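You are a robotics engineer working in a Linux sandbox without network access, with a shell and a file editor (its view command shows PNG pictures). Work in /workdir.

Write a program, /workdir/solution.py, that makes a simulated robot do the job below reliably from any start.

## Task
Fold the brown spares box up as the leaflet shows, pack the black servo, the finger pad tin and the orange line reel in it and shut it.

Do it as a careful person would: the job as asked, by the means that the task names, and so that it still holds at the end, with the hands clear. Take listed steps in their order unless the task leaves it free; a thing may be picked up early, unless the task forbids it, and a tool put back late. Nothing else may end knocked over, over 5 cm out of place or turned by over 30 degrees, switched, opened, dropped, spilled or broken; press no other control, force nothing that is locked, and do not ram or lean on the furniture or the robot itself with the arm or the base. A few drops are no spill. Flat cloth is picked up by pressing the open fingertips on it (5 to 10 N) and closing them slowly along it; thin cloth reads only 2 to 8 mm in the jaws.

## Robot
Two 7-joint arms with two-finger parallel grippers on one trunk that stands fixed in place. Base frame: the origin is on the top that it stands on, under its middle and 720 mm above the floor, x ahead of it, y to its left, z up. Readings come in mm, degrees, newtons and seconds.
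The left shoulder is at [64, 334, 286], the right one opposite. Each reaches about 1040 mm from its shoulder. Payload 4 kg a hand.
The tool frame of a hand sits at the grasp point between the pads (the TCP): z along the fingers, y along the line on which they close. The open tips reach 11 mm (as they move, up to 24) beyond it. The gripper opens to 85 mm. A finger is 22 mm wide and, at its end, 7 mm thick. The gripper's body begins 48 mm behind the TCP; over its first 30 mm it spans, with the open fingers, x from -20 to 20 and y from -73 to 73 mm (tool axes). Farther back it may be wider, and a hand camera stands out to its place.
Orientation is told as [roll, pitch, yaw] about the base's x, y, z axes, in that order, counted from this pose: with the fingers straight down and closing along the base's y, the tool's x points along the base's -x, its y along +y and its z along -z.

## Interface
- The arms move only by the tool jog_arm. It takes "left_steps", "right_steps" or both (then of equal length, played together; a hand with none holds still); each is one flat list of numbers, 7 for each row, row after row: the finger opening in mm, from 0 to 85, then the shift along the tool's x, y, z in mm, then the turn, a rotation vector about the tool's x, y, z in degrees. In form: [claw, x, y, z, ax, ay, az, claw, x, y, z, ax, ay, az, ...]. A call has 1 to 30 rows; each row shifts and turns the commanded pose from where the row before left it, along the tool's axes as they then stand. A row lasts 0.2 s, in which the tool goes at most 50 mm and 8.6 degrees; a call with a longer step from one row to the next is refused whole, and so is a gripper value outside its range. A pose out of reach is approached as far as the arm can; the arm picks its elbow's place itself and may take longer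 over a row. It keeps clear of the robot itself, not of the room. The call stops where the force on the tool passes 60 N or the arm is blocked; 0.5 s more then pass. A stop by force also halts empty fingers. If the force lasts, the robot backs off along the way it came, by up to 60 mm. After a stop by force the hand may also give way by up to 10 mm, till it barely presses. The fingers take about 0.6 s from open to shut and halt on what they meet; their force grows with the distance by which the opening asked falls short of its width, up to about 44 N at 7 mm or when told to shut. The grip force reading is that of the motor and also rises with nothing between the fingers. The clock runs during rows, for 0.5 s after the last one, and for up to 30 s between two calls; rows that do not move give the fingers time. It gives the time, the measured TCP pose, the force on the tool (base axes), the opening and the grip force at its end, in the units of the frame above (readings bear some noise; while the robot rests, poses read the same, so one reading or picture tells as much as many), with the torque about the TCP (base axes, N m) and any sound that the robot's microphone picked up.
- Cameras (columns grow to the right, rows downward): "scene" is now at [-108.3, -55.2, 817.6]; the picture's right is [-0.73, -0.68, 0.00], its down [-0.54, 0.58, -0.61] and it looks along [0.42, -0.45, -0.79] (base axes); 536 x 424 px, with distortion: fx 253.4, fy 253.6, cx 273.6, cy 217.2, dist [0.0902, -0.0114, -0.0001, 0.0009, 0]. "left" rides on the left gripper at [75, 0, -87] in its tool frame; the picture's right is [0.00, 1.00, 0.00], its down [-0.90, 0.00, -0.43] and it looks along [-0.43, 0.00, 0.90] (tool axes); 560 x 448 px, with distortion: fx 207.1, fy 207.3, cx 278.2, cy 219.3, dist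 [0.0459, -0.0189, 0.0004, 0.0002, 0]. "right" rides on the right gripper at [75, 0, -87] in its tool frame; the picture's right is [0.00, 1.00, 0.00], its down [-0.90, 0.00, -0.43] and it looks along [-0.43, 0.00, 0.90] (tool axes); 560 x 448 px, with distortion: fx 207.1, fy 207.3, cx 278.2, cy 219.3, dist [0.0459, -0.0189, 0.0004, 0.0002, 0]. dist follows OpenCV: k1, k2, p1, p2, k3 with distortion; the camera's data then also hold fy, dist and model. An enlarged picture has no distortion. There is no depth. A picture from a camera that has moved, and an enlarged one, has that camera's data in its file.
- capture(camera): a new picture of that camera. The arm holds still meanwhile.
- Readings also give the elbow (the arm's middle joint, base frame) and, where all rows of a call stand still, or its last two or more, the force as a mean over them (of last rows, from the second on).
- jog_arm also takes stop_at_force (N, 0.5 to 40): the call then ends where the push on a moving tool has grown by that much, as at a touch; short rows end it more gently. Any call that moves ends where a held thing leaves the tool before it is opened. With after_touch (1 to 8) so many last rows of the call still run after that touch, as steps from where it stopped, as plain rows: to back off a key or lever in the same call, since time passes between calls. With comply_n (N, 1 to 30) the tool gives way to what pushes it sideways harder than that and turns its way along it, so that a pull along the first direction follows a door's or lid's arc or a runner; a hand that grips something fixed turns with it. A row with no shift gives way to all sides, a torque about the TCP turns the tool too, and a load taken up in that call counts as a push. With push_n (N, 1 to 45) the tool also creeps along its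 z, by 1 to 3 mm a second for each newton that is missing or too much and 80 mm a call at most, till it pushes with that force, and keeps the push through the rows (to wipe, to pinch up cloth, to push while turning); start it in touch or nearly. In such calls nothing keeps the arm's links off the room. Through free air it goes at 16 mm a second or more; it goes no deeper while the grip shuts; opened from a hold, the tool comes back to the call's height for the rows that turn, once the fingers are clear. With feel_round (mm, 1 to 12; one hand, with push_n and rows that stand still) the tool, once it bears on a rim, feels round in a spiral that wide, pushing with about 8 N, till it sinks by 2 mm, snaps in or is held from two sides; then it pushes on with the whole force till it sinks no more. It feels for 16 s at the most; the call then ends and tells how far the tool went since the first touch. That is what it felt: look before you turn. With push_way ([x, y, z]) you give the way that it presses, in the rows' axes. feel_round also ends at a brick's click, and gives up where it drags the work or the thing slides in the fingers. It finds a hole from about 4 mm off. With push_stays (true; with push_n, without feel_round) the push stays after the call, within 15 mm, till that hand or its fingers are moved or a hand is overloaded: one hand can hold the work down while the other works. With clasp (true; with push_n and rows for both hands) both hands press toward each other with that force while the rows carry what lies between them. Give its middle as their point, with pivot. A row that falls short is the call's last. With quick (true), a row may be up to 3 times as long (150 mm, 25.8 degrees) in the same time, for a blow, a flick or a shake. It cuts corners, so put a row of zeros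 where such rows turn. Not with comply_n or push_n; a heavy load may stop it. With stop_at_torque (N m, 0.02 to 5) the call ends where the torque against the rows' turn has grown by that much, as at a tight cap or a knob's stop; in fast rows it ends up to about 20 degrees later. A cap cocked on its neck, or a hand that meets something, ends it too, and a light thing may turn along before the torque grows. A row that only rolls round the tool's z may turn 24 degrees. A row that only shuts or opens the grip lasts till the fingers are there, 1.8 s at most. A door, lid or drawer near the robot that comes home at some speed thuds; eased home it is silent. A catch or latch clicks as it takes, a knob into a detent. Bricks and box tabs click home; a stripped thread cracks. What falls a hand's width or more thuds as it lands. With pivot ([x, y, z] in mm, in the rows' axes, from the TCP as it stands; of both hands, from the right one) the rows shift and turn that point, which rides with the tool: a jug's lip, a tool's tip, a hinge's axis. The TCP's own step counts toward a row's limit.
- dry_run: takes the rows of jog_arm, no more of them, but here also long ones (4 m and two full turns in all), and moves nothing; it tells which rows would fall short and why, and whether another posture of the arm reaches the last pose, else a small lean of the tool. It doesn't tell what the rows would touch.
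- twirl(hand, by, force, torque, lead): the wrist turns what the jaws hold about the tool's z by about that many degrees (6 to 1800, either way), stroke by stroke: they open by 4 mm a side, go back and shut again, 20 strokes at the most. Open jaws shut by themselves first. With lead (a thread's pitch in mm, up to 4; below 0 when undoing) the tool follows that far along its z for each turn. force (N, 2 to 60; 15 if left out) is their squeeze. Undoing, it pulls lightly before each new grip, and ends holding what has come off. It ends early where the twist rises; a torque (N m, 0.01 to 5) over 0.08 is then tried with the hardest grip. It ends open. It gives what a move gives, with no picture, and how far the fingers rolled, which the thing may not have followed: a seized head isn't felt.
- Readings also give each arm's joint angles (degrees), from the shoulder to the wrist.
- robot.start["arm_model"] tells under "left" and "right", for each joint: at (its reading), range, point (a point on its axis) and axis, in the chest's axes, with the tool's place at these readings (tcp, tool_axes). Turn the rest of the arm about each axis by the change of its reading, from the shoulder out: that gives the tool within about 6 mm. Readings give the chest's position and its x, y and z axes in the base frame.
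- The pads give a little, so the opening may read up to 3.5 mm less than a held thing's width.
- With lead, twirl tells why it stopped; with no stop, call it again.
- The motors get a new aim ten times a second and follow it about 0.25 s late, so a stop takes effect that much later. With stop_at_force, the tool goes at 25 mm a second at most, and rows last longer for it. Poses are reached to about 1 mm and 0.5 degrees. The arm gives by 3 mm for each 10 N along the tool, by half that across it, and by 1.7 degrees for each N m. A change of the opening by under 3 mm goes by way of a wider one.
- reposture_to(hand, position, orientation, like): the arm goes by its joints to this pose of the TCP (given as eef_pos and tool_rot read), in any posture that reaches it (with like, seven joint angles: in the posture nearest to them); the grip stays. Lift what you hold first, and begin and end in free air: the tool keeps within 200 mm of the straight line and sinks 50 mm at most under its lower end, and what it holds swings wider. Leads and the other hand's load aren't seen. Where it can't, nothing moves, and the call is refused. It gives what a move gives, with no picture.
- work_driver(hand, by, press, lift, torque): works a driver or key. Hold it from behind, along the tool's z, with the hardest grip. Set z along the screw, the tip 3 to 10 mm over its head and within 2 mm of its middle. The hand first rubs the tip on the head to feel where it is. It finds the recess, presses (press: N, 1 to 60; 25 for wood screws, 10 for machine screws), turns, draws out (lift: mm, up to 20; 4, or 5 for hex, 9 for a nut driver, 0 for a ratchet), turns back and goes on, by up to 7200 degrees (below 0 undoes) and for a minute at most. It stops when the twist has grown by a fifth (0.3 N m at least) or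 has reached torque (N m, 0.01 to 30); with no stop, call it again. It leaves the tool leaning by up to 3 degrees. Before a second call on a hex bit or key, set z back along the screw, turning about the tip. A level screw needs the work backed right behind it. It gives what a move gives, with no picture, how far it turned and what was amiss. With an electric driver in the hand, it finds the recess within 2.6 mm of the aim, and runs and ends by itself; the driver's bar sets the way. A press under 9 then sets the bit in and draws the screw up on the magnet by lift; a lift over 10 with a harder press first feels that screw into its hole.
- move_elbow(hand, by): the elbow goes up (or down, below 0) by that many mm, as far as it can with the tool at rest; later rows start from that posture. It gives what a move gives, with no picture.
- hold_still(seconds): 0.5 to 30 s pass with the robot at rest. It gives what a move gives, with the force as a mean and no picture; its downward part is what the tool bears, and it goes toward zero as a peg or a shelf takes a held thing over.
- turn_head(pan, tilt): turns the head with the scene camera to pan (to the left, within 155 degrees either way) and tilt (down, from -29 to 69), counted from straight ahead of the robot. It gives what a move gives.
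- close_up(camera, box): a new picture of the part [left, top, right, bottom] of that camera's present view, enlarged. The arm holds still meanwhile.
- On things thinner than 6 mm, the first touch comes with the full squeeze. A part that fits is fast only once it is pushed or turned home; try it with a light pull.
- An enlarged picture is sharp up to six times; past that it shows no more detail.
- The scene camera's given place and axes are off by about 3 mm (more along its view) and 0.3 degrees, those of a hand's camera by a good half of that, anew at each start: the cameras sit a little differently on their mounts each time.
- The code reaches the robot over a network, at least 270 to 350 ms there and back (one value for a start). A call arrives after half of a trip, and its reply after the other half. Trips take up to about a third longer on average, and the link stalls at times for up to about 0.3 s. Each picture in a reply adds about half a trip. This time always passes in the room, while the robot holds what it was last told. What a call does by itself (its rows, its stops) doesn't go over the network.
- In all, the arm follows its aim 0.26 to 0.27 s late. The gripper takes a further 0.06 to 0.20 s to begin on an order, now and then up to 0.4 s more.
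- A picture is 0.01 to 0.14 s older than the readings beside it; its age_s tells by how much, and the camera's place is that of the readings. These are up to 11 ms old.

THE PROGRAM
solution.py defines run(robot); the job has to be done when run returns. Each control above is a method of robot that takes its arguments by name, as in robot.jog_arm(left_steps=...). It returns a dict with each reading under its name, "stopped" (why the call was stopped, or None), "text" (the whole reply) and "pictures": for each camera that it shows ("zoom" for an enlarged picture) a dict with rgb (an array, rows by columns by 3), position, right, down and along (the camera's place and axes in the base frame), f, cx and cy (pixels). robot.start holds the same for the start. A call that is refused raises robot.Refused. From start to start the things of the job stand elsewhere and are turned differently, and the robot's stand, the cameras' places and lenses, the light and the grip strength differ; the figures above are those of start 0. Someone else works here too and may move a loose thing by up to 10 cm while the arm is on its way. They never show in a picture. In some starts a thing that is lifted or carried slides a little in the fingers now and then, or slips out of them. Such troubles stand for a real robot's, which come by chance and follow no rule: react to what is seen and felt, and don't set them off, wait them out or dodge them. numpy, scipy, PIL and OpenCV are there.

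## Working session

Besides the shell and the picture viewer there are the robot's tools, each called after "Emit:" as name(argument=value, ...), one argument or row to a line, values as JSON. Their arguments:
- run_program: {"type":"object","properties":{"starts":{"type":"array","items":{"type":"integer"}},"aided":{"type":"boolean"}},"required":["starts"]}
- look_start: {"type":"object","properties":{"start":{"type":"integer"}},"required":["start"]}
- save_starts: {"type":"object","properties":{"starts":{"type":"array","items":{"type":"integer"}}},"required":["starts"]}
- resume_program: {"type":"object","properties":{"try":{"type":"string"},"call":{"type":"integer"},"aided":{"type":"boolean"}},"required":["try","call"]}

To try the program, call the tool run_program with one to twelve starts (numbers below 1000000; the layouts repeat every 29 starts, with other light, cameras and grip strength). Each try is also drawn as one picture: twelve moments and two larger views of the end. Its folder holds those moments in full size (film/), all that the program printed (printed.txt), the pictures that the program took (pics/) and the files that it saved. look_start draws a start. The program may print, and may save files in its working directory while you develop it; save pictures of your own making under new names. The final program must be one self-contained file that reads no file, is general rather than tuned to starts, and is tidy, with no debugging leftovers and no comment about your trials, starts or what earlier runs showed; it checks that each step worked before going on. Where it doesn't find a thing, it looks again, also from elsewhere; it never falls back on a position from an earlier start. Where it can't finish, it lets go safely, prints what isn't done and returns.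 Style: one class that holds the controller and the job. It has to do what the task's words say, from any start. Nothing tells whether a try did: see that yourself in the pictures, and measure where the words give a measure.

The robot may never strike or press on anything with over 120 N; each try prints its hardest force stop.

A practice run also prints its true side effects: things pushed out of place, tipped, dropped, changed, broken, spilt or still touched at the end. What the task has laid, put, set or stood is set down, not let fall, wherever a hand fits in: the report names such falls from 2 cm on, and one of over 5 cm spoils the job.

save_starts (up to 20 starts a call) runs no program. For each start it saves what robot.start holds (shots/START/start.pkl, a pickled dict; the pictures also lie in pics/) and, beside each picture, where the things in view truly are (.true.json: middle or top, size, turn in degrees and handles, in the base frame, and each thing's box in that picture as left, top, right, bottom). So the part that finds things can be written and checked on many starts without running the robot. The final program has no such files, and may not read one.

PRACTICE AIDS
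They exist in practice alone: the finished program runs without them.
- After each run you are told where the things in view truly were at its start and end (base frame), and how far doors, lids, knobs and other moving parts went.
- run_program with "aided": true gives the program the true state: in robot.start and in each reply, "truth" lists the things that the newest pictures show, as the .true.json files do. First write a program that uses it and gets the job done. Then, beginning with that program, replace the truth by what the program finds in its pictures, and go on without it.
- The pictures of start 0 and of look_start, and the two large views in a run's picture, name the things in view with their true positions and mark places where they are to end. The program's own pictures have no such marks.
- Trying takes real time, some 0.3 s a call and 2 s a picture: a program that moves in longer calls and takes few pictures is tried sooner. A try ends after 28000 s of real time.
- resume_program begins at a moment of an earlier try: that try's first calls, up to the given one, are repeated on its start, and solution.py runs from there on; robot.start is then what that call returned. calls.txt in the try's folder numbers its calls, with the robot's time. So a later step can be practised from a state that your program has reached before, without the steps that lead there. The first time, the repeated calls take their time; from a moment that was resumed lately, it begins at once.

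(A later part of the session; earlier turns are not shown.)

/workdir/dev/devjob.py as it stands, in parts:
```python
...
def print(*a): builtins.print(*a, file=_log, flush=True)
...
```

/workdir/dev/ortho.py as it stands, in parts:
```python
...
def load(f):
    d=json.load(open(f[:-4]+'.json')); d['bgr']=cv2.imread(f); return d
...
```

```bash
cd /workdir; for s in 0 22 21; do echo "== $s"; awk '/STEP FW/{c++} c==1' runs/047_start$s/log.txt | awk '/done front|setback/{print; exit} {print}' | cut -c1-190 | head -34; done
```

```text
== 0
138 386 STEP FW 28 right at [ -12. -222.] -90 [7, -1] hold [-7. 88.] -46 [18, 4]
139 392   . down: r tip[ -14.4 -217.2    0.1] e[1 1 2] F[0 3 3] l tip[-14.9  87.1   4.1] e[-6 -5 30] F[ 5  9 33] |  
140 394   . push: r tip[ -14.3 -213.4    1.6] e[  0 -11   7] F[ -1 -19   0] l tip[-15.   87.    4.1] e[-10  -2  30] F[ 2 13 34] |  
141 398   . pried: r tip[ -14.1 -197.4   37.6] e[ 1 -8 10] F[  0 -13   7] l tip[-15.   87.    4.1] e[-10  -2  30] F[ 3 12 36] | WT17 IW32 
142 401   . seat: r tip[ -14.6 -215.6    3.9] e[0 3 1] F[-1  1 -1] l tip[-15.   86.7   4.2] e[-8 -5 30] F[ 2  9 34] | WT3 IW12 | box [-1. -4.] 0.3  
143 407   . rolled: r tip[-14.5 -94.3  69. ] e[0 0 2] F[ 0 -2  2] l tip[-15.1  86.6   4.2] e[-8 -5 30] F[ 1  6 33] | WT20 IW68 FW70 | box [-1. -4.] 0.3  
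144 412   . over: r tip[-15.3 -55.   47.1] e[ 0 -1  4] F[ 1 -1  3] l tip[-15.2  86.4   4.2] e[-8 -5 30] F[ 0  5 33] | LFE91 RFE91 IW90 FW91 | box [-1. -4.] 0.3  
146 415   . home -70 10 4: r tip[-16.  -59.6  17.7] e[-1  4  7] F[-1  9 14] l tip[-15.3  86.5   4. ] e[-6 -9 29] F[ 2  3 31] | WT31 IW115 FW89 | box [-1. -4.] 0.3  
147 417   . home -70 9 14: r tip[-15.1 -62.   12.7] e[ 0  8 -1] F[-1  7  0] l tip[-15.3  86.4   4. ] e[ -5 -11  28] F[ 2 -1 29] | LS86 WT36 | box [-1. -4.] 0.3  
148 419   . home -78 13 24: r tip[-15.1 -74.7  16.6] e[-1 10 -4] F[ 1 12 -1] l tip[-15.6  86.1   4.5] e[ -4 -13  28] F[ 2 -4 29] | RS87 WT46 IW125 BW4 | box [-1. -4.] 0.3 3 
149 421   . home -86 20 26: r tip[-14.9 -78.9  20.8] e[ 0 15 -7] F[ 0 17 -4] l tip[-15.7  83.8   5.1] e[ -4 -16  29] F[ 2 -8 27] | LS88 WT51 IW123 | box [-1. -6.] 0.3 5 
150 422   . home -88 20 9: r tip[-15.4 -79.6  22.1] e[0 5 0] F[-1  5  0] l tip[-15.8  83.6   3.9] e[ -6 -12  29] F[-1 -4 28] | WT47 BW0 | box [-2. -7.] 0.3  
151 424   . home -90 9 9: r tip[-15.2 -80.9  12.4] e[0 5 2] F[0 4 3] l tip[-15.8  83.6   3.9] e[ -6 -13  29] F[-1 -3 29] | WT51 | box [-2. -7.] 0.3  
152 428   . top: r tip[-16.9 -88.   38.7] e[0 2 0] F[0 0 1] l tip[-15.8  83.7   3.9] e[ -8 -10  29] F[-1 -1 29] | LS84 LFE87 RS85 RFE85 WT26 IW71 FW43 | box [-2. -7.] 0.3  
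154 433   . home -70 10 4: r tip[-15.7 -62.8  11.5] e[-1  1  1] F[ 1  0 -1] l tip[-15.8  83.7   3.9] e[ -7 -11  29] F[-1 -4 28] |  | box [-2. -7.] 0.3  
155 435   . home -73 9 14: r tip[-14.5 -72.6  14.2] e[0 1 1] F[-1  1  0] l tip[-15.8  83.7   3.9] e[ -5 -14  28] F[ 1 -5 28] |  | box [-2. -7.] 0.3  
156 437   . home -81 13 24: r tip[-15.5 -89.1  21.9] e[-1  0  1] F[0 0 0] l tip[-15.7  84.2   3.9] e[ -4 -15  28] F[ 0 -9 27] |  | box [-1. -6.] 0.3  
157 439   . home -89 20 26: r tip[-15.4 -96.2  28.9] e[-1  1  0] F[1 0 1] l tip[-15.6  84.7   4. ] e[ -4 -15  27] F[ 1 -7 26] | WT24 IW68 | box [-1. -6.] 0.3  
158 440   . home -105 20 9: r tip[ -14.3 -100.4   23.1] e[1 1 0] F[1 1 0] l tip[-15.7  84.9   4. ] e[ -6 -11  29] F[ 1 -1 29] | IW72 FW37 | box [-2. -5.] 0.3  
159 442   . home -110 9 9: r tip[ -15.3 -105.    10.7] e[0 1 1] F[0 1 0] l tip[-15.7  84.9   4. ] e[ -6 -11  29] F[ 2 -2 29] | FW32 | box [-2. -5.] 0.3  
160 446   . top: r tip[-17.2 -88.6  38.7] e[-1  1  1] F[0 0 0] l tip[-15.7  85.    4. ] e[-7 -9 29] F[-1  1 29] | FW41 | box [-2. -5.] 0.3  
162 450   . home -70 10 4: r tip[-13.6 -61.1  11.7] e[1 2 1] F[1 0 0] l tip[-15.6  85.    4. ] e[ -7 -10  29] F[-1  0 30] |  | box [-2. -5.] 0.3  
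163 452   . home -72 9 14: r tip[-14.  -70.8  15.1] e[0 1 2] F[0 0 0] l tip[-15.6  84.9   4. ] e[ -5 -12  28] F[ 0 -4 28] |  | box [-2. -5.] 0.3  
164 454   . home -80 13 24: r tip[-15.1 -85.2  21.5] e[-1  2  1] F[-1  0  0] l tip[-15.6  85.3   3.9] e[ -4 -14  28] F[-1 -8 26] |  | box [-2. -5.] 0.3  
165 456   . home -88 20 26: r tip[-14.1 -95.2  30.2] e[0 1 2] F[0 0 0] l tip[-15.6  85.8   3.9] e[ -4 -14  27] F[ 1 -8 26] |  | box [-2. -5.] 0.3  
166 457   . home -104 20 9: r tip[-13.6 -99.2  24.7] e[1 1 2] F[0 0 0] l tip[-15.6  86.    3.9] e[ -6 -10  29] F[ 0 -3 27] | IW69 FW39 | box [-2. -5.] 0.3  
167 459   . home -109 9 9: r tip[ -16.8 -103.1   11.6] e[-2  2  2] F[0 1 1] l tip[-15.6  86.    3.9] e[ -6 -10  29] F[ 1 -2 27] | FW35 | box [-2. -5.] 0.3  
168 463   . top: r tip[-15.8 -87.1  40.3] e[1 2 3] F[0 0 0] l tip[-15.5  86.    3.9] e[-7 -8 29] F[-1  0 30] | FW41 | box [-2. -5.] 0.3  
170 468   . home -70 10 4: r tip[-14.9 -61.   13.2] e[0 2 3] F[ 0 -1  1] l tip[-15.5  86.    3.9] e[-7 -9 29] F[-1 -1 29] |  | box [-2. -5.] 0.3  
171 469   . home -72 9 14: r tip[-14.7 -70.   16.1] e[0 2 3] F[ 0 -1  0] l tip[-15.5  86.    3.9] e[ -5 -11  28] F[ 2 -3 28] |  | box [-2. -5.] 0.3  
172 471   . home -80 13 24: r tip[-14.4 -85.6  22. ] e[0 1 1] F[1 0 0] l tip[-15.5  85.9   4. ] e[ -4 -14  28] F[ 0 -6 26] |  | box [-2. -4.] 0.3  
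173 473   . home -88 20 26: r tip[-14.9 -95.   31.2] e[0 1 3] F[0 0 0] l tip[-15.6  86.2   4. ] e[ -4 -14  27] F[ 2 -6 28] |  | box [-2. -4.] 0.3  
174 474   . home -104 20 9: r tip[-14.9 -99.8  25.4] e[0 1 3] F[2 0 0] l tip[-15.5  86.3   4. ] e[ -6 -10  29] F[-1 -1 29] | FW38 | box [-2. -4.] 0.3  
175 476   . home -109 9 9: r tip[ -15.3 -104.4   13.2] e[0 1 3] F[0 0 2] l tip[-15.5  86.2   4. ] e[ -6 -10  29] F[-1 -1 28] | IW66 FW36 | box [-2. -4.] 0.3  
== 22
133 356 STEP FW 26 right at [   0. -222.] -90 [0, -1] hold [ 5. 94.] -2 [11, 18]
134 361   . down: r tip[   0.6 -218.7   -0.2] e[1 0 3] F[ 0 -1  2] l tip[ 1.1 86.4  4.6] e[-5 -6 30] F[ 4  6 32] |  
135 364   . push: r tip[   0.3 -211.3   -0.3] e[ 0 -9  5] F[  0 -14   1] l tip[ 0.9 86.4  4.5] e[-9 -2 29] F[ 3  9 33] |  
136 368   . pried: r tip[   0.3 -196.    35.2] e[ 0 -9  8] F[  1 -13   8] l tip[ 0.9 86.5  4.5] e[-9 -2 29] F[ 2  9 33] | WT17 IW32 
137 370   . seat: r tip[   0.4 -216.8    2.9] e[0 0 0] F[1 0 1] l tip[ 0.9 86.4  4.6] e[-8 -5 29] F[ 2  7 32] | WT4 IW12 
138 377   . rolled: r tip[  0.5 -94.4  69.7] e[ 0 -2  3] F[ 0 -1  3] l tip[ 0.9 86.2  4.6] e[-8 -5 29] F[ 1  6 32] | WT44 IW40 FW68 
139 382   . over: r tip[  1.3 -57.3  50.1] e[ 2 -5  7] F[ 1 -3  9] l tip[ 0.8 86.1  4.6] e[-8 -5 29] F[ 1  6 31] | RFE96 WT59 IW42 FW91 LFE97 
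141 385   . home -70 10 4: r tip[  0.7 -61.3  11.8] e[1 0 2] F[0 3 2] l tip[ 0.8 86.   4.6] e[-6 -9 29] F[ 2  1 30] | RFE90 WT89 IW67 FW88 RS89 LFE90 LS89 
142 387   . home -74 9 14: r tip[  0.9 -67.   12. ] e[ 1  5 -1] F[ 1 10  0] l tip[ 0.7 85.9  4.7] e[ -5 -11  29] F[ 2 -3 28] | IW74 
143 389   . home -82 13 24: r tip[  1.5 -76.   16.7] e[ 2 11 -4] F[ 1 18 -1] l tip[ 0.3 83.7  4.7] e[ -4 -15  28] F[ 1 -9 26] | WT74 IW97 | box [-2. -4.] -0.0  
144 391   . home -89 20 26: r tip[  0.7 -84.3  24.3] e[ 1 11 -4] F[ 1 15 -3] l tip[-0.1 83.9  4.8] e[ -4 -16  28] F[ 0 -9 25] | WT70 IW110 FW90 BW2 | box [-2. -7.] -0.0 2 
145 392   . home -96 20 9: r tip[  1.  -84.7  21.2] e[ 1  6 -1] F[ 0  9 -2] l tip[-0.1 83.8  4.7] e[ -6 -12  29] F[-1 -4 27] |  | box [-2. -7.] -0.0 1 
146 394   . home -97 9 9: r tip[  1.5 -85.4  11.3] e[2 5 2] F[-1 11  6] l tip[-0.1 83.5  4.6] e[ -6 -12  29] F[-1 -6 26] | WT75 IW105 BW0 | box [-2. -8.] -0.0  
147 398   . top: r tip[  0.6 -91.6  51.7] e[ 2 -4 15] F[ 0  2 22] l tip[-0.1 83.5  4.6] e[ -7 -10  29] F[-2 -1 28] | WT84 IW95 | box [-2. -8.] -0.0  click, click
150 401   box [ 395.5 -365.    65.5] moved 4.3 err [1.1 1.6] 0.5 LBE86/70
150 401   . done front wall: |  
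== 21
189 498 STEP FW 16 right at [ -15. -222.] 90 [0, -1] hold [-1. 92.] -44 [-3, 14]
190 503   . down: r tip[ -13.2 -219.6   -0.1] e[ 2 -1  2] F[0 0 2] l tip[-0.6 88.1  4.2] e[-4 -6 22] F[ 3  5 35] |  
191 506   . push: r tip[ -12.5 -210.5   -0. ] e[  2 -10   4] F[  0 -12   2] l tip[-0.5 88.1  4.2] e[-5 -1 19] F[ 0  9 34] |  
192 510   . pried: r tip[ -12.9 -196.7   35.3] e[  2 -11   6] F[  0 -13   7] l tip[-0.6 88.2  4.2] e[-5 -1 19] F[ 0  9 34] | IW26 WT19 
193 512   . seat: r tip[ -12.7 -216.3    3.3] e[ 2 -1  0] F[0 0 0] l tip[-0.6 88.1  4.2] e[-5 -4 20] F[-1  6 34] | IW8 WT5 
194 519   . rolled: r tip[-12.9 -91.9  67.3] e[2 0 1] F[-1 -1  2] l tip[-0.5 88.   4.2] e[-5 -4 20] F[ 0  7 33] | IW32 WT60 FW64 
195 523   . over: r tip[-12.1 -53.1  48.7] e[ 4 -1  5] F[ 0 -1  9] l tip[-0.6 87.9  4.2] e[-5 -4 20] F[ 1  4 33] | RFE97 IW38 WT64 FW91 LFE96 
197 527   . home -70 10 4: r tip[-13.  -59.5  10.9] e[2 1 1] F[0 2 3] l tip[-0.6 87.8  4.2] e[ -5 -10  26] F[ 1  2 42] | RS90 RFE90 IW57 WT97 FW89 LFE90 LS90 
198 528   . home -73 9 14: r tip[-13.1 -63.6  10.2] e[ 1  6 -2] F[1 9 0] l tip[-0.5 87.9  4.3] e[ -5 -13  27] F[ 2 -3 41] | IW62 
199 530   . home -81 13 24: r tip[-12.8 -67.5  14.2] e[ 1 15 -4] F[ 0 24 -1] l tip[-0.6 86.3  4.5] e[ -4 -17  26] F[  0 -10  37] | IW66 WT94 
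200 533   . home -89 20 26: r tip[-12.9 -79.9  20.8] e[ 1 13 -4] F[-1 18 -2] l tip[-0.9 84.2  4.5] e[ -5 -19  26] F[  0 -14  36] | IW105 WT70 BW2 | box [-0. -5.] 0.8 1 
201 534   . home -92 20 9: r tip[-12.7 -81.6  19.6] e[ 2  4 -2] F[-1  6 -2] l tip[-0.8 84.1  4.3] e[ -5 -15  27] F[ 0 -8 40] | IW108 | box [-0. -5.] 0.8 1 
202 536   . home -94 9 9: r tip[-12.6 -81.5   9.7] e[3 6 1] F[0 9 4] l tip[-0.8 84.1  4.3] e[ -5 -15  27] F[-1 -7 40] | BW0 | box [-0. -5.] 0.8  
203 540   . top: r tip[-14.4 -91.3  53.1] e[ 4 -1 13] F[-1  3 27] l tip[-0.9 84.1  4.3] e[ -5 -10  21] F[ 0 -3 31] |  | box [-0. -5.] 0.8  
205 544   . home -70 10 4: r tip[-13.7 -61.2  10. ] e[1 0 0] F[-1 -1  1] l tip[-0.9 84.3  4.3] e[ -5 -13  26] F[-1 -6 40] |  | box [-0. -5.] 0.8  
206 546   . home -74 9 14: r tip[-11.9 -70.8  11.9] e[2 0 0] F[-1  0  0] l tip[-0.9 84.4  4.3] e[ -5 -17  27] F[ 1 -8 40] |  | box [-0. -5.] 0.8  
207 548   . home -82 13 24: r tip[-11.3 -81.1  17.3] e[ 2  4 -1] F[1 5 0] l tip[-0.9 84.8  4.4] e[ -5 -18  26] F[  0 -11  36] |  | box [-0. -5.] 0.8  
208 550   . home -89 20 26: r tip[-12.  -82.7  21.8] e[ 2 10 -3] F[ 2 15 -2] l tip[-1.  84.8  4.5] e[ -5 -19  26] F[  1 -12  38] | BW2 | box [-0. -5.] 0.8 2 
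209 551   . home -94 20 9: r tip[-12.2 -82.9  20.1] e[ 3  5 -1] F[ 2 10 -1] l tip[-1.  84.8  4.4] e[ -5 -14  27] F[ 1 -5 41] |  | box [-0. -5.] 0.8 1 
210 553   . home -95 9 9: r tip[-12.1 -83.2  10.5] e[3 6 1] F[2 9 4] l tip[-1.1 84.7  4.4] e[ -6 -15  27] F[ 0 -6 41] | IW103 WT78 BW0 | box [-0. -5.] 0.8  
211 557   . top: r tip[-15.1 -90.2  51.5] e[ 4  0 12] F[ 0  3 24] l tip[-1.  84.7  4.4] e[ -5 -10  21] F[ 1  0 33] | IW92 WT88 | box [-0. -5.] 0.8  click, click
214 560   box [ 333.7 -135.6   52.2] moved 2.2 err [1.3 5.7] -0.8 
214 560   . done front wall: |  | box [-1. -6.] 0.8  
```

```bash
cd /workdir; for s in 047_start1 047_start3 047_start9 047_start10 047_start15 046_start17 046_start0; do echo "== $s"; awk '/STEP FW/{c++} c==1' runs/$s/log.txt | awk '/done front|setback|top:/{print; exit} {print}' | grep -vE "down:|push:|seat:" | sed -E 's/ [lr] tip[^|]*F\[[^]]*\] \|/ |/; s/^[0-9]+ [0-9]+ +//; s/\| box.*//' | cut -c1-130 | head -10; done
```

```text
== 047_start1
STEP FW 30 right at [   0. -222.] -90 [0, -1] hold [-1. 92.] -44 [-3, 14]
. pried: | IW40 WT17 FW3 
. rolled: | RFE107 IW29 WT16 FW92 LFE104 LS83 lid-1 
. over: | RFE98 IW58 WT47 LFE96 
. home -70 10 4: | RFE89 IW102 FW89 LFE89 LS86 
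. home -70 9 14: | IW107 
. home -78 13 24: | IW122 WT53 RS88 LS88 BW4 lid0 
. home -86 20 26: |  
. home -85 20 9: | BW6 
. home -87 9 9: | BW1 
== 047_start3
STEP FW 25 right at [ -12. -222.] -90 [7, -1] hold [-7. 88.] -46 [18, 4]
. pried: | IW32 WT16 
. rolled: | IW68 WT19 FW70 
. over: | RFE91 IW95 FW91 LFE91 
. home -70 10 4: | IW116 WT30 FW89 
. home -71 9 14: | IW118 WT34 LS86 
. home -79 13 24: | RS87 BW3 IW125 WT44 
. home -87 20 26: | BW5 IW123 WT52 LS88 
171 STOP jog_arm stopped in row 3 (left hand): the force on the tool passed its limit at 60 N (the readings are from after the 
   in must_move < home < roll_front < fold
== 047_start9
STEP FW 28 right at [ -12. -222.] -90 [7, -1] hold [-7. 88.] -46 [18, 4]
. pried: | WT19 IW35 
. rolled: | FW71 WT27 IW56 LFE86 LS83 
. over: | RFE104 FW92 WT32 IW70 LFE100 
. home -70 10 4: | RFE90 FW89 WT34 IW112 LFE90 LS85 
. home -69 9 14: | IW116 
. home -77 13 24: | RS87 WT44 IW124 BW3 LS87 
. home -85 20 26: | WT52 BW5 
. home -86 20 9: | WT49 IW122 BW0 
. home -87 9 9: | FW91 WT53 
== 047_start10
STEP FW 26 right at [   0. -222.] -90 [0, -1] hold [ 5. 94.] -2 [11, 18]
. pried: | WT19 IW28 
. rolled: | WT57 FW68 IW31 
. over: | RFE97 WT63 FW91 IW38 LFE97 
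. home -70 10 4: | RFE90 RS90 WT97 FW89 IW55 LFE90 LS90 
. home -72 9 14: | IW62 
. home -80 13 24: |  
   in must_move < home < roll_front < fold
. setback: a move ended early (out of reach): | WT95 IW65 
== 047_start15
STEP FW 27 right at [   0. -222.] -90 [0, -1] hold [-7. 88.] -46 [18, 4]
. pried: | IW29 WT17 
. rolled: | IW33 WT54 FW65 
. over: | IW35 WT65 LFE97 FW91 
. home -70 10 4: | RS90 IW56 WT97 LFE90 FW89 LS90 
. home -73 9 14: | IW62 
. home -81 13 24: | IW65 WT95 
. home -89 20 26: | IW68 WT93 
. home -93 20 9: |  
. home -93 9 9: |  
== 046_start17
STEP FW 12 right at [   3. -222.] 90 [7, -1] hold [-3. 94.] 43 [-7, 20]
. pried: | IW28 WT18 
. rolled: | IW31 WT57 FW66 LS81 
. over: | IW46 WT63 FW91 RFE97 LFE96 RS86 LS86 
. home -70 10 4: | IW58 WT97 FW89 RFE90 LFE90 RS90 LS90 
. home -72 9 14: | IW62 
. home -80 13 24: | IW97 WT74 
. home -88 20 26: | IW109 WT70 BW2 
. home -88 20 9: |  
. home -89 9 9: | BW0 
== 046_start0
STEP FW 22 right at [   0. -222.] -90 [0, -1] hold [ 5. 94.] -2 [11, 18]
. pried: | IW30 WT17 
. rolled: | LFE90 RFE90 IW36 WT53 FW66 
. over: | LS83 LFE122 RS83 RFE122 IW32 WT56 FW93 
154 STOP jog_arm stopped in row 5 (right hand): the force on the tool passed its limit at 69 N (the readings are from after the
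   in must_move < roll_front < fold
. setback: a move ended early (stopped in row 5 (right hand): the force on the tool passed its limit at 69 N (the readings are fro
```

```bash
cd /workdir; awk '/STEP RS/{c++} c==1' runs/047_start22/log.txt | head -9 | sed -E 's/ [lr] tip[^|]*F\[[^]]*\] ([lr] tip)/ XX \1/' | cut -c1-150;  awk '/STEP RS/{c++} c==1' runs/047_start22/log.txt | head -9 | cut -c1-80; awk '/STEP FW/{c++} c==1' runs/047_start15/log.txt | head -14 | cut -c1-190 | tail -8;  awk '/STEP FW/{c++} c==1' runs/047_start10/log.txt | head -11 | cut -c1-190 | tail -5
```

```text
23 79 STEP RS 24 left at [164. -25.] 0 [1, 12] hold [-77. -37.] 136 [-10, -17]
24 83   . down: XX r tip[-73.1 -29.1   3.1] e[-1 -2 11] F[-1 -1 32] |  
25 86   . push: XX r tip[-73.1 -29.    3.2] e[-6 -3 11] F[-8  0 32] |  
26 89   . pried: XX r tip[-73.3 -29.    3.2] e[-6 -3 11] F[-10   0  31] | RS32 
27 95   . upright: XX r tip[-73.4 -29.1   3.2] e[-3 -2 11] F[-5 -1 30] | RS95 
28 98   . over 149.0: XX r tip[-73.4 -29.1   3.2] e[-3 -2 11] F[-5  0 30] | RFE-28 RS148 RBE-28 
29 99   . over 163.1: XX r tip[-73.4 -29.1   3.2] e[-3 -2 11] F[-5  0 30] | RFE-77 RS161 RBE-77 
32 102   box [ 226.5 -330.5   63.9] moved 0.5 err [-0.5 -1.4] -0.1 
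32 102   . done right side: | RFE-37 RS84 RBE-37 
23 79 STEP RS 24 left at [164. -25.] 0 [1, 12] hold [-77. -37.] 136 [-10, -17]
24 83   . down: l tip[161.8 -28.5   0.6] e[0 1 2] F[0 1 3] r tip[-73.1 -29.1   3
25 86   . push: l tip[151.7 -28.9   0.5] e[15 -3 -2] F[17  1  4] r tip[-73.1 -29
26 89   . pried: l tip[143.9 -28.3  26.9] e[16 -3 -1] F[17  1  5] r tip[-73.3 -2
27 95   . upright: l tip[100.9 -29.4  37.2] e[ 4 -1  1] F[5 0 2] r tip[-73.4 -29
28 98   . over 149.0: l tip[ 72.6 -29.2  21.5] e[ 7 -5 18] F[15  5 22] r tip[-73
29 99   . over 163.1: l tip[ 68.5 -29.4  13.8] e[ 4 -5 17] F[ 9  4 21] r tip[-73
32 102   box [ 226.5 -330.5   63.9] moved 0.5 err [-0.5 -1.4] -0.1 
32 102   . done right side: | RFE-37 RS84 RBE-37 
176 450   . over: r tip[  2.2 -57.2  50.3] e[ 3 -6  8] F[-1 -3  9] l tip[-14.7  85.3   4.3] e[-8 -6 30] F[ 1  5 28] | IW35 WT65 LFE97 FW91 
178 454   . home -70 10 4: r tip[  1.8 -59.1  12.6] e[2 1 3] F[0 2 3] l tip[-14.7  85.2   4.2] e[-6 -9 29] F[ 3  0 30] | RS90 IW56 WT97 LFE90 FW89 LS90 
179 455   . home -73 9 14: r tip[  1.5 -63.8  12.7] e[ 2  6 -1] F[-1 10  1] l tip[-14.8  85.2   4.2] e[ -5 -12  29] F[ 3 -2 27] | IW62 
180 457   . home -81 13 24: r tip[  2.3 -71.3  19.3] e[ 3 13 -2] F[-1 21  3] l tip[-15.   82.1   3.9] e[ -3 -17  28] F[  0 -12  23] | IW65 WT95 | box [-1. -5.] 0.3  
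181 459   . home -89 20 26: r tip[  2.2 -79.9  25.8] e[ 3 13 -3] F[ 0 23  2] l tip[-14.8  81.4   4. ] e[ -3 -18  28] F[  0 -13  24] | IW68 WT93 | box [ -1. -10.] -0.7  
182 461   . home -93 20 9: r tip[  2.2 -80.1  25.6] e[3 6 3] F[-1 13  8] l tip[-14.9  81.3   4. ] e[ -5 -14  29] F[ 0 -8 24] |  | box [ -1. -10.] -0.7  
183 462   . home -93 9 9: r tip[  2.6 -78.9  22. ] e[ 3  7 12] F[-1 20 24] l tip[-14.9  81.2   4. ] e[ -5 -15  29] F[ 0 -8 24] |  | box [ -1. -10.] -0.7  
184 466   . top: r tip[  1.2 -87.6  36.5] e[ 3 -1  1] F[0 0 0] l tip[-14.8  81.3   4. ] e[ -7 -12  29] F[ 0 -3 26] | RS85 IW38 WT54 LFE84 FW46 LS85 | box [ -1. -10.] -0.7  
138 369   . over: r tip[  0.5 -58.3  50.2] e[ 1 -5  7] F[ 0 -3 11] l tip[-0.1 87.4  4.5] e[-9 -4 29] F[ 2  5 29] | RFE97 WT63 FW91 IW38 LFE97 
140 372   . home -70 10 4: r tip[ -0.2 -60.1  11.7] e[0 2 2] F[0 2 2] l tip[-0.2 87.3  4.6] e[-7 -8 29] F[ 2  1 28] | RFE90 RS90 WT97 FW89 IW55 LFE90 LS90 
141 374   . home -72 9 14: r tip[ -0.  -65.2  10.8] e[ 0  6 -3] F[-1  7  0] l tip[-0.2 87.2  4.6] e[ -5 -10  28] F[ 1 -3 26] | IW62 
142 376   . home -80 13 24: r tip[  0.8 -71.2  15.9] e[ 1 14 -5] F[ 1 20  2] l tip[-0.6 83.9  4.9] e[ -4 -15  28] F[  0 -12  24] |  | box [ 0. -6.] 1.3  
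   in must_move < home < roll_front < fold
```

```bash
cd /workdir; awk '/STEP RLW/{c++} c>=1' runs/047_start22/log.txt | sed -E 's/ e\[[^]]*\]//g' | cut -c1-170 | head -42
```

```text
154 414 STEP RLW 16 left at [152. 232.] 0 [1, 0] hold [-41. 207.] 177 [-20, -16]
155 418   . down: l tip[149.9 232.4  -0.1] F[2 2 6] r tip[-31.7 214.6   5.9] F[ 0 -3 25] |  
156 420   . push: l tip[139.8 232.   -0.1] F[16 -1  4] r tip[-31.6 214.6   5.8] F[-8 -1 27] |  
157 424   . pried: l tip[133.4 233.5  20.5] F[20  1  4] r tip[-32.4 215.    5.7] F[-9 -2 27] | RLW30 
158 429   . upright: l tip[ 97.1 231.6  28. ] F[7 1 3] r tip[-32.4 215.    5.8] F[-5 -1 27] | RLW95 
159 431   . over 172.7: l tip[ 70.3 231.6   6. ] F[4 0 6] r tip[-32.4 215.    5.8] F[-6  0 27] | RLW172 
160 432   . over 173.0: l tip[ 70.2 231.5   5.9] F[ 6  3 12] r tip[-32.4 215.    5.8] F[-6  0 27] |  
161 434   . over 173.4: l tip[ 70.2 231.4   5.7] F[ 7  4 16] r tip[-32.4 215.    5.8] F[-6  0 27] |  
162 435   . over 173.6: l tip[ 70.1 231.4   5.6] F[ 8  7 21] r tip[-32.4 215.    5.8] F[-6  0 27] |  
166 440   box [ 394.5 -364.5   66. ] moved 2.0 err [1.  2.3] 0.4 LBE86/70
166 440   . done right lid wing: | RLW102 
170 446   box [ 397. -365.   66.] moved 2.5 err [ 1.6 -0.2] 0.4 LBE86/70
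170 446 STEP LLW 18 right at [-152.  222.] 180 [-1, -24] hold [ 54. 251.] 0 [3, 3]
171 451   . down: r tip[-148.5  231.2    3.4] F[0 1 1] l tip[ 52.9 250.3   2.7] F[ 3  4 38] |  
172 453   . push: r tip[-137.9  230.7    4.1] F[-13  -1   0] l tip[ 52.8 250.2   2.6] F[10  0 35] | LLW1 
173 457   . pried: r tip[-123.9  232.1   27.8] F[0 0 0] l tip[ 52.8 250.2   2.6] F[10  0 35] |  
174 462   . upright: r tip[-93.8 231.7  31.4] F[0 1 0] l tip[ 52.7 250.2   2.7] F[ 6  1 35] |  
175 464   . over 173.8: r tip[-66.4 232.4   8.7] F[-1  0  0] l tip[ 52.6 250.2   2.7] F[ 6  1 35] |  
176 465   . over 177.4: r tip[-66.5 232.    6.8] F[ 0  0 -1] l tip[ 52.6 250.2   2.7] F[ 5  1 36] |  
180 470   box [ 395.  -363.5   66. ] moved 2.5 err [1.6 0.9] 0.4 LBE86/70
180 470   . done left lid wing: |  
   in fold
180 470   . setback: the left lid wing did not stay folded: |  
184 476   box [ 395.  -363.5   66. ] moved 0.0 err [1.6 0.9] 0.4 LBE86/70
184 PLAN [360, -356, 61]LLW,LF,BW,lid cpu 142
184 476 SLIDE right 3 at [91.5 -0.  50.2] z [ 0.  0. -1.]
187 500   box [ 395.5 -367.5   65.7] moved 4.2 err [-2.4 -1.2] -0.3 LBE86/70
193 509   box [ 360.4 -361.2   61. ] moved 5.1 err [-2.1 -1.1] 0.0 LBE86/70
197 517   box [ 360.4 -356.2   60.8] moved 5.1 err [1.9 1.3] -0.1 LBE86/70
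197 517 STEP LLW 12 right at [-152.  204.] 180 [-1, -24] hold [ 34. 244.] -89 [4, 29]
198 522   . down: r tip[-148.8  214.2    3.7] F[0 1 0] l tip[ 32.9 232.7   7.3] F[ 3  4 41] | RLW101 
199 524   . push: r tip[-134.2  215.4    4.8] F[0 0 0] l tip[ 32.8 232.7   7.3] F[11  2 36] | LLW0 
200 527   . pried: r tip[-125.8  215.3   27.3] F[0 0 0] l tip[ 32.5 232.8   7.2] F[11  2 37] |  
201 532   . upright: r tip[-95.5 213.8  30.6] F[0 0 0] l tip[ 32.4 232.8   7.2] F[ 5  1 36] |  
202 534   . over 172.0: r tip[-69.3 213.9   9.6] F[0 1 0] l tip[ 32.4 232.8   7.2] F[ 5  1 35] |  
203 536   . over 182.0: r tip[-68.  213.7   4.4] F[ 0 -1  0] l tip[ 32.4 232.8   7.2] F[ 5  2 36] |  
207 541   box [ 359.9 -356.2   61.2] moved 1.2 err [1.4 1.3] 0.2 LBE86/70
207 541   . done left lid wing: |  
   in fold
207 541   . setback: the left lid wing did not stay folded: |  
211 546   box [ 359.9 -356.2   61.2] moved 0.0 err [1.4 1.3] 0.2 LBE86/70
211 PLAN [287, -327, 13]LLW,LF,BW,lid cpu 166
```

```bash
cd /workdir; tail -n 12 runs/047_start22/log.txt | cut -c1-200; tail -n 45 runs/047_start22/calls.txt | cut -c1-60 | awk '{printf "%s %s %s; ", $1,$2,$3} END{print ""}'; ls runs/047_start22/pics | tail -18 | tr '\n' ' '; sed -n 1,12p runs/047_start0/log.txt | cut -c1-200; grep -n -B3 -A6 "held thing" runs/047_start21/log.txt | cut -c1-200 | head -14
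```

```text
211 PLAN [287, -327, 13]LLW,LF,BW,lid cpu 166
211 546 CARRY black servo [ 461. -702.] 80
214 572   black servo [ 460.5 -702.     0. ] 30 err [ 0.5 -2. ] 0 tilt 0
218 STOP jog_arm stopped in row 1 (right hand): the held thing left the tool; the commanded pose is now the measured one
   in must_move < bring < bring < carry < carry < park < clear_way < slide_to
218 580   . setback: a move ended early (stopped in row 1 (right hand): the held thing left the tool; the commanded pose is now the measured one): |  
222 582   box [ 358.4 -355.2   61.3] moved 1.8 err [1.7 3.1] 0.4 LBE86/70
   in seek_items
253 622   . setback: the black servo was not seen: |  
  elbow right 47 39.7 26.6
Not finished, as too many setbacks. Not folded: left lid wing, lid flap, back wall, lid. Not packed: black servo, finger pad tin, orange line reel.
END 632.2 cpu 179 ['right lid wing'] 
213 571.5 s; 214 571.9 s; 215 576.4 s; 216 577.9 s; 217 579.4 s; 218 580.5 s; 219 581.9 s; 220 582.2 s; 221 582.9 s; 222 583.6 s; 223 586.9 s; 224 587.5 s; 225 588.3 s; 226 591.7 s; 227 593.6 s; 228 594.0 s; 229 594.7 s; 230 598.4 s; 231 600.3 s; 232 600.6 s; 233 601.3 s; 234 603.1 s; 235 604.5 s; 236 604.8 s; 237 605.5 s; 238 607.5 s; 239 608.9 s; 240 609.3 s; 241 610.0 s; 242 611.9 s; 243 613.2 s; 244 613.6 s; 245 614.2 s; 246 616.3 s; 247 617.7 s; 248 618.0 s; 249 618.7 s; 250 620.8 s; 251 622.1 s; 252 622.5 s; 253 623.2 s; 254 625.4 s; 255 627.9 s; 256 630.6 s; 257 632.2 s; 
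276_scene.json 276_scene.png 279_right.json 279_right.png 280_scene.json 280_scene.png 283_right.json 283_right.png 284_scene.json 284_scene.png 287_right.json 287_right.png 288_scene.json 288_scene.png 291_right.json 291_right.png 292_scene.json 292_scene.png 2 2.5 survey [ 195.  -378.    76.8] [ 528.5 -107.5    0. ] {'BS': array([ 480., -582.]), 'FPT': array([ 432., -650.]), 'OLR': array([ 600., -414.])}
   leaflet error [-0.5 -0.5] -0.6
2 PLAN [233, -346, 77]RS,LS,RFE,LFE,RBE [381, -345, 65]LBE,FW,RLW,LLW,LF,BW,lid cpu 47
2 2 CARRY black servo [ 480. -582.] 73
5 40   black servo [ 478.  -571.5    0. ] -28 err [ 1.  -0.5] 4 tilt 0
7 44   black servo [ 478. -572.    0.] -30 err [ 1. -1.] 2 tilt 0
   in check_grip < carry < carry < park < clear_way < slide_to
9 50   . setback: the black servo is not in the hand: |  | box [2. 4.] -0.7  
16 57   box [ 194.  -377.    76.9] moved 1.5 WIDE err [-1.1 -3.2] 0.9 
19 PLAN [233, -346, 77]RS,LS,RFE,LFE,RBE [381, -345, 65]LBE,FW,RLW,LLW,LF,BW,lid cpu 91
19 57 SLIDE right 4 at [-53.   52.3  29.5] z [ 0.1  0.3 -0.9]
21 98   box [ 204.  -377.    76.4] moved 10.1 err [  0.6 -12.9] 0.4 
18-37 117 CARRY orange line reel [ 368. -110.] 60
19-  elbow left 46 -26.6 -15.1
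20-43 132   orange line reel [ 378. -116.    0.] 0 err [1. 2.] -0 tilt 0
21:46 STOP jog_arm stopped in row 3 (left hand): the held thing left the tool; the commanded pose is now the measured one
22-   in must_move < carry < carry < park < clear_way < slide_to
23:46 143   . setback: a move ended early (stopped in row 3 (left hand): the held thing left the tool; the commanded pose is now the measured one): |  
24-48 STOP jog_arm stopped in row 4 (left hand): the force on the tool changed by as much as was asked; the commanded pose now li
25-48 145   . set down: l tip[ 152.3 -283.4   18.6] e[0 0 0] F[0 1 0] w39.1/0.1 |  
26-54 150   box [165.  224.   10.4] moved 5.4 err [0.5 3.3] 0.4 
27-57 PLAN [180, 10, 10]RS,LS,RFE,RBE [330, -136, 53]LFE,LBE,FW,RLW,LLW,LF,BW [307, -87, 12]lid cpu 143
28-57 150 CARRY orange line reel [ 380. -122.] 59
29-59 186   orange line reel [ 394.  -121.5    0. ] 0 err [1.  2.5] -0 tilt 0
```

```bash
cd /workdir; python - <<'P'
import cv2,glob,numpy as np,json
fs=sorted(glob.glob('runs/047_start22/pics/2[5-9]*.png'))[-18:]
print([f.split('/')[-1][:-4] for f in fs])
fs=[f for f in fs if 'scene' not in f][-9:-1]+[f for f in fs if 'scene' in f][-1:]
ims=[]
for f in fs:
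    im=cv2.imread(f); j=json.load(open(f[:-4]+'.json')); d=np.array([532,-752,15.])-j['position']
    z=d@j['along']; u=j['cx']+j['f']*(d@j['right'])/z; v=j['cy']+j['f']*(d@j['down'])/z
    if z>0: cv2.circle(im,(int(u),int(v)),18,(0,0,255),1)
    ims.append(cv2.resize(im,(400,320)))
cv2.imwrite('/tmp/a.png',np.vstack([np.hstack(ims[i:i+3]) for i in (0,3,6)]))
P
```

```text
['261_right', '262_scene', '263_left', '264_right', '267_left', '268_scene', '271_right', '272_scene', '275_right', '276_scene', '279_right', '280_scene', '283_right', '284_scene', '287_right', '288_scene', '291_right', '292_scene']
```

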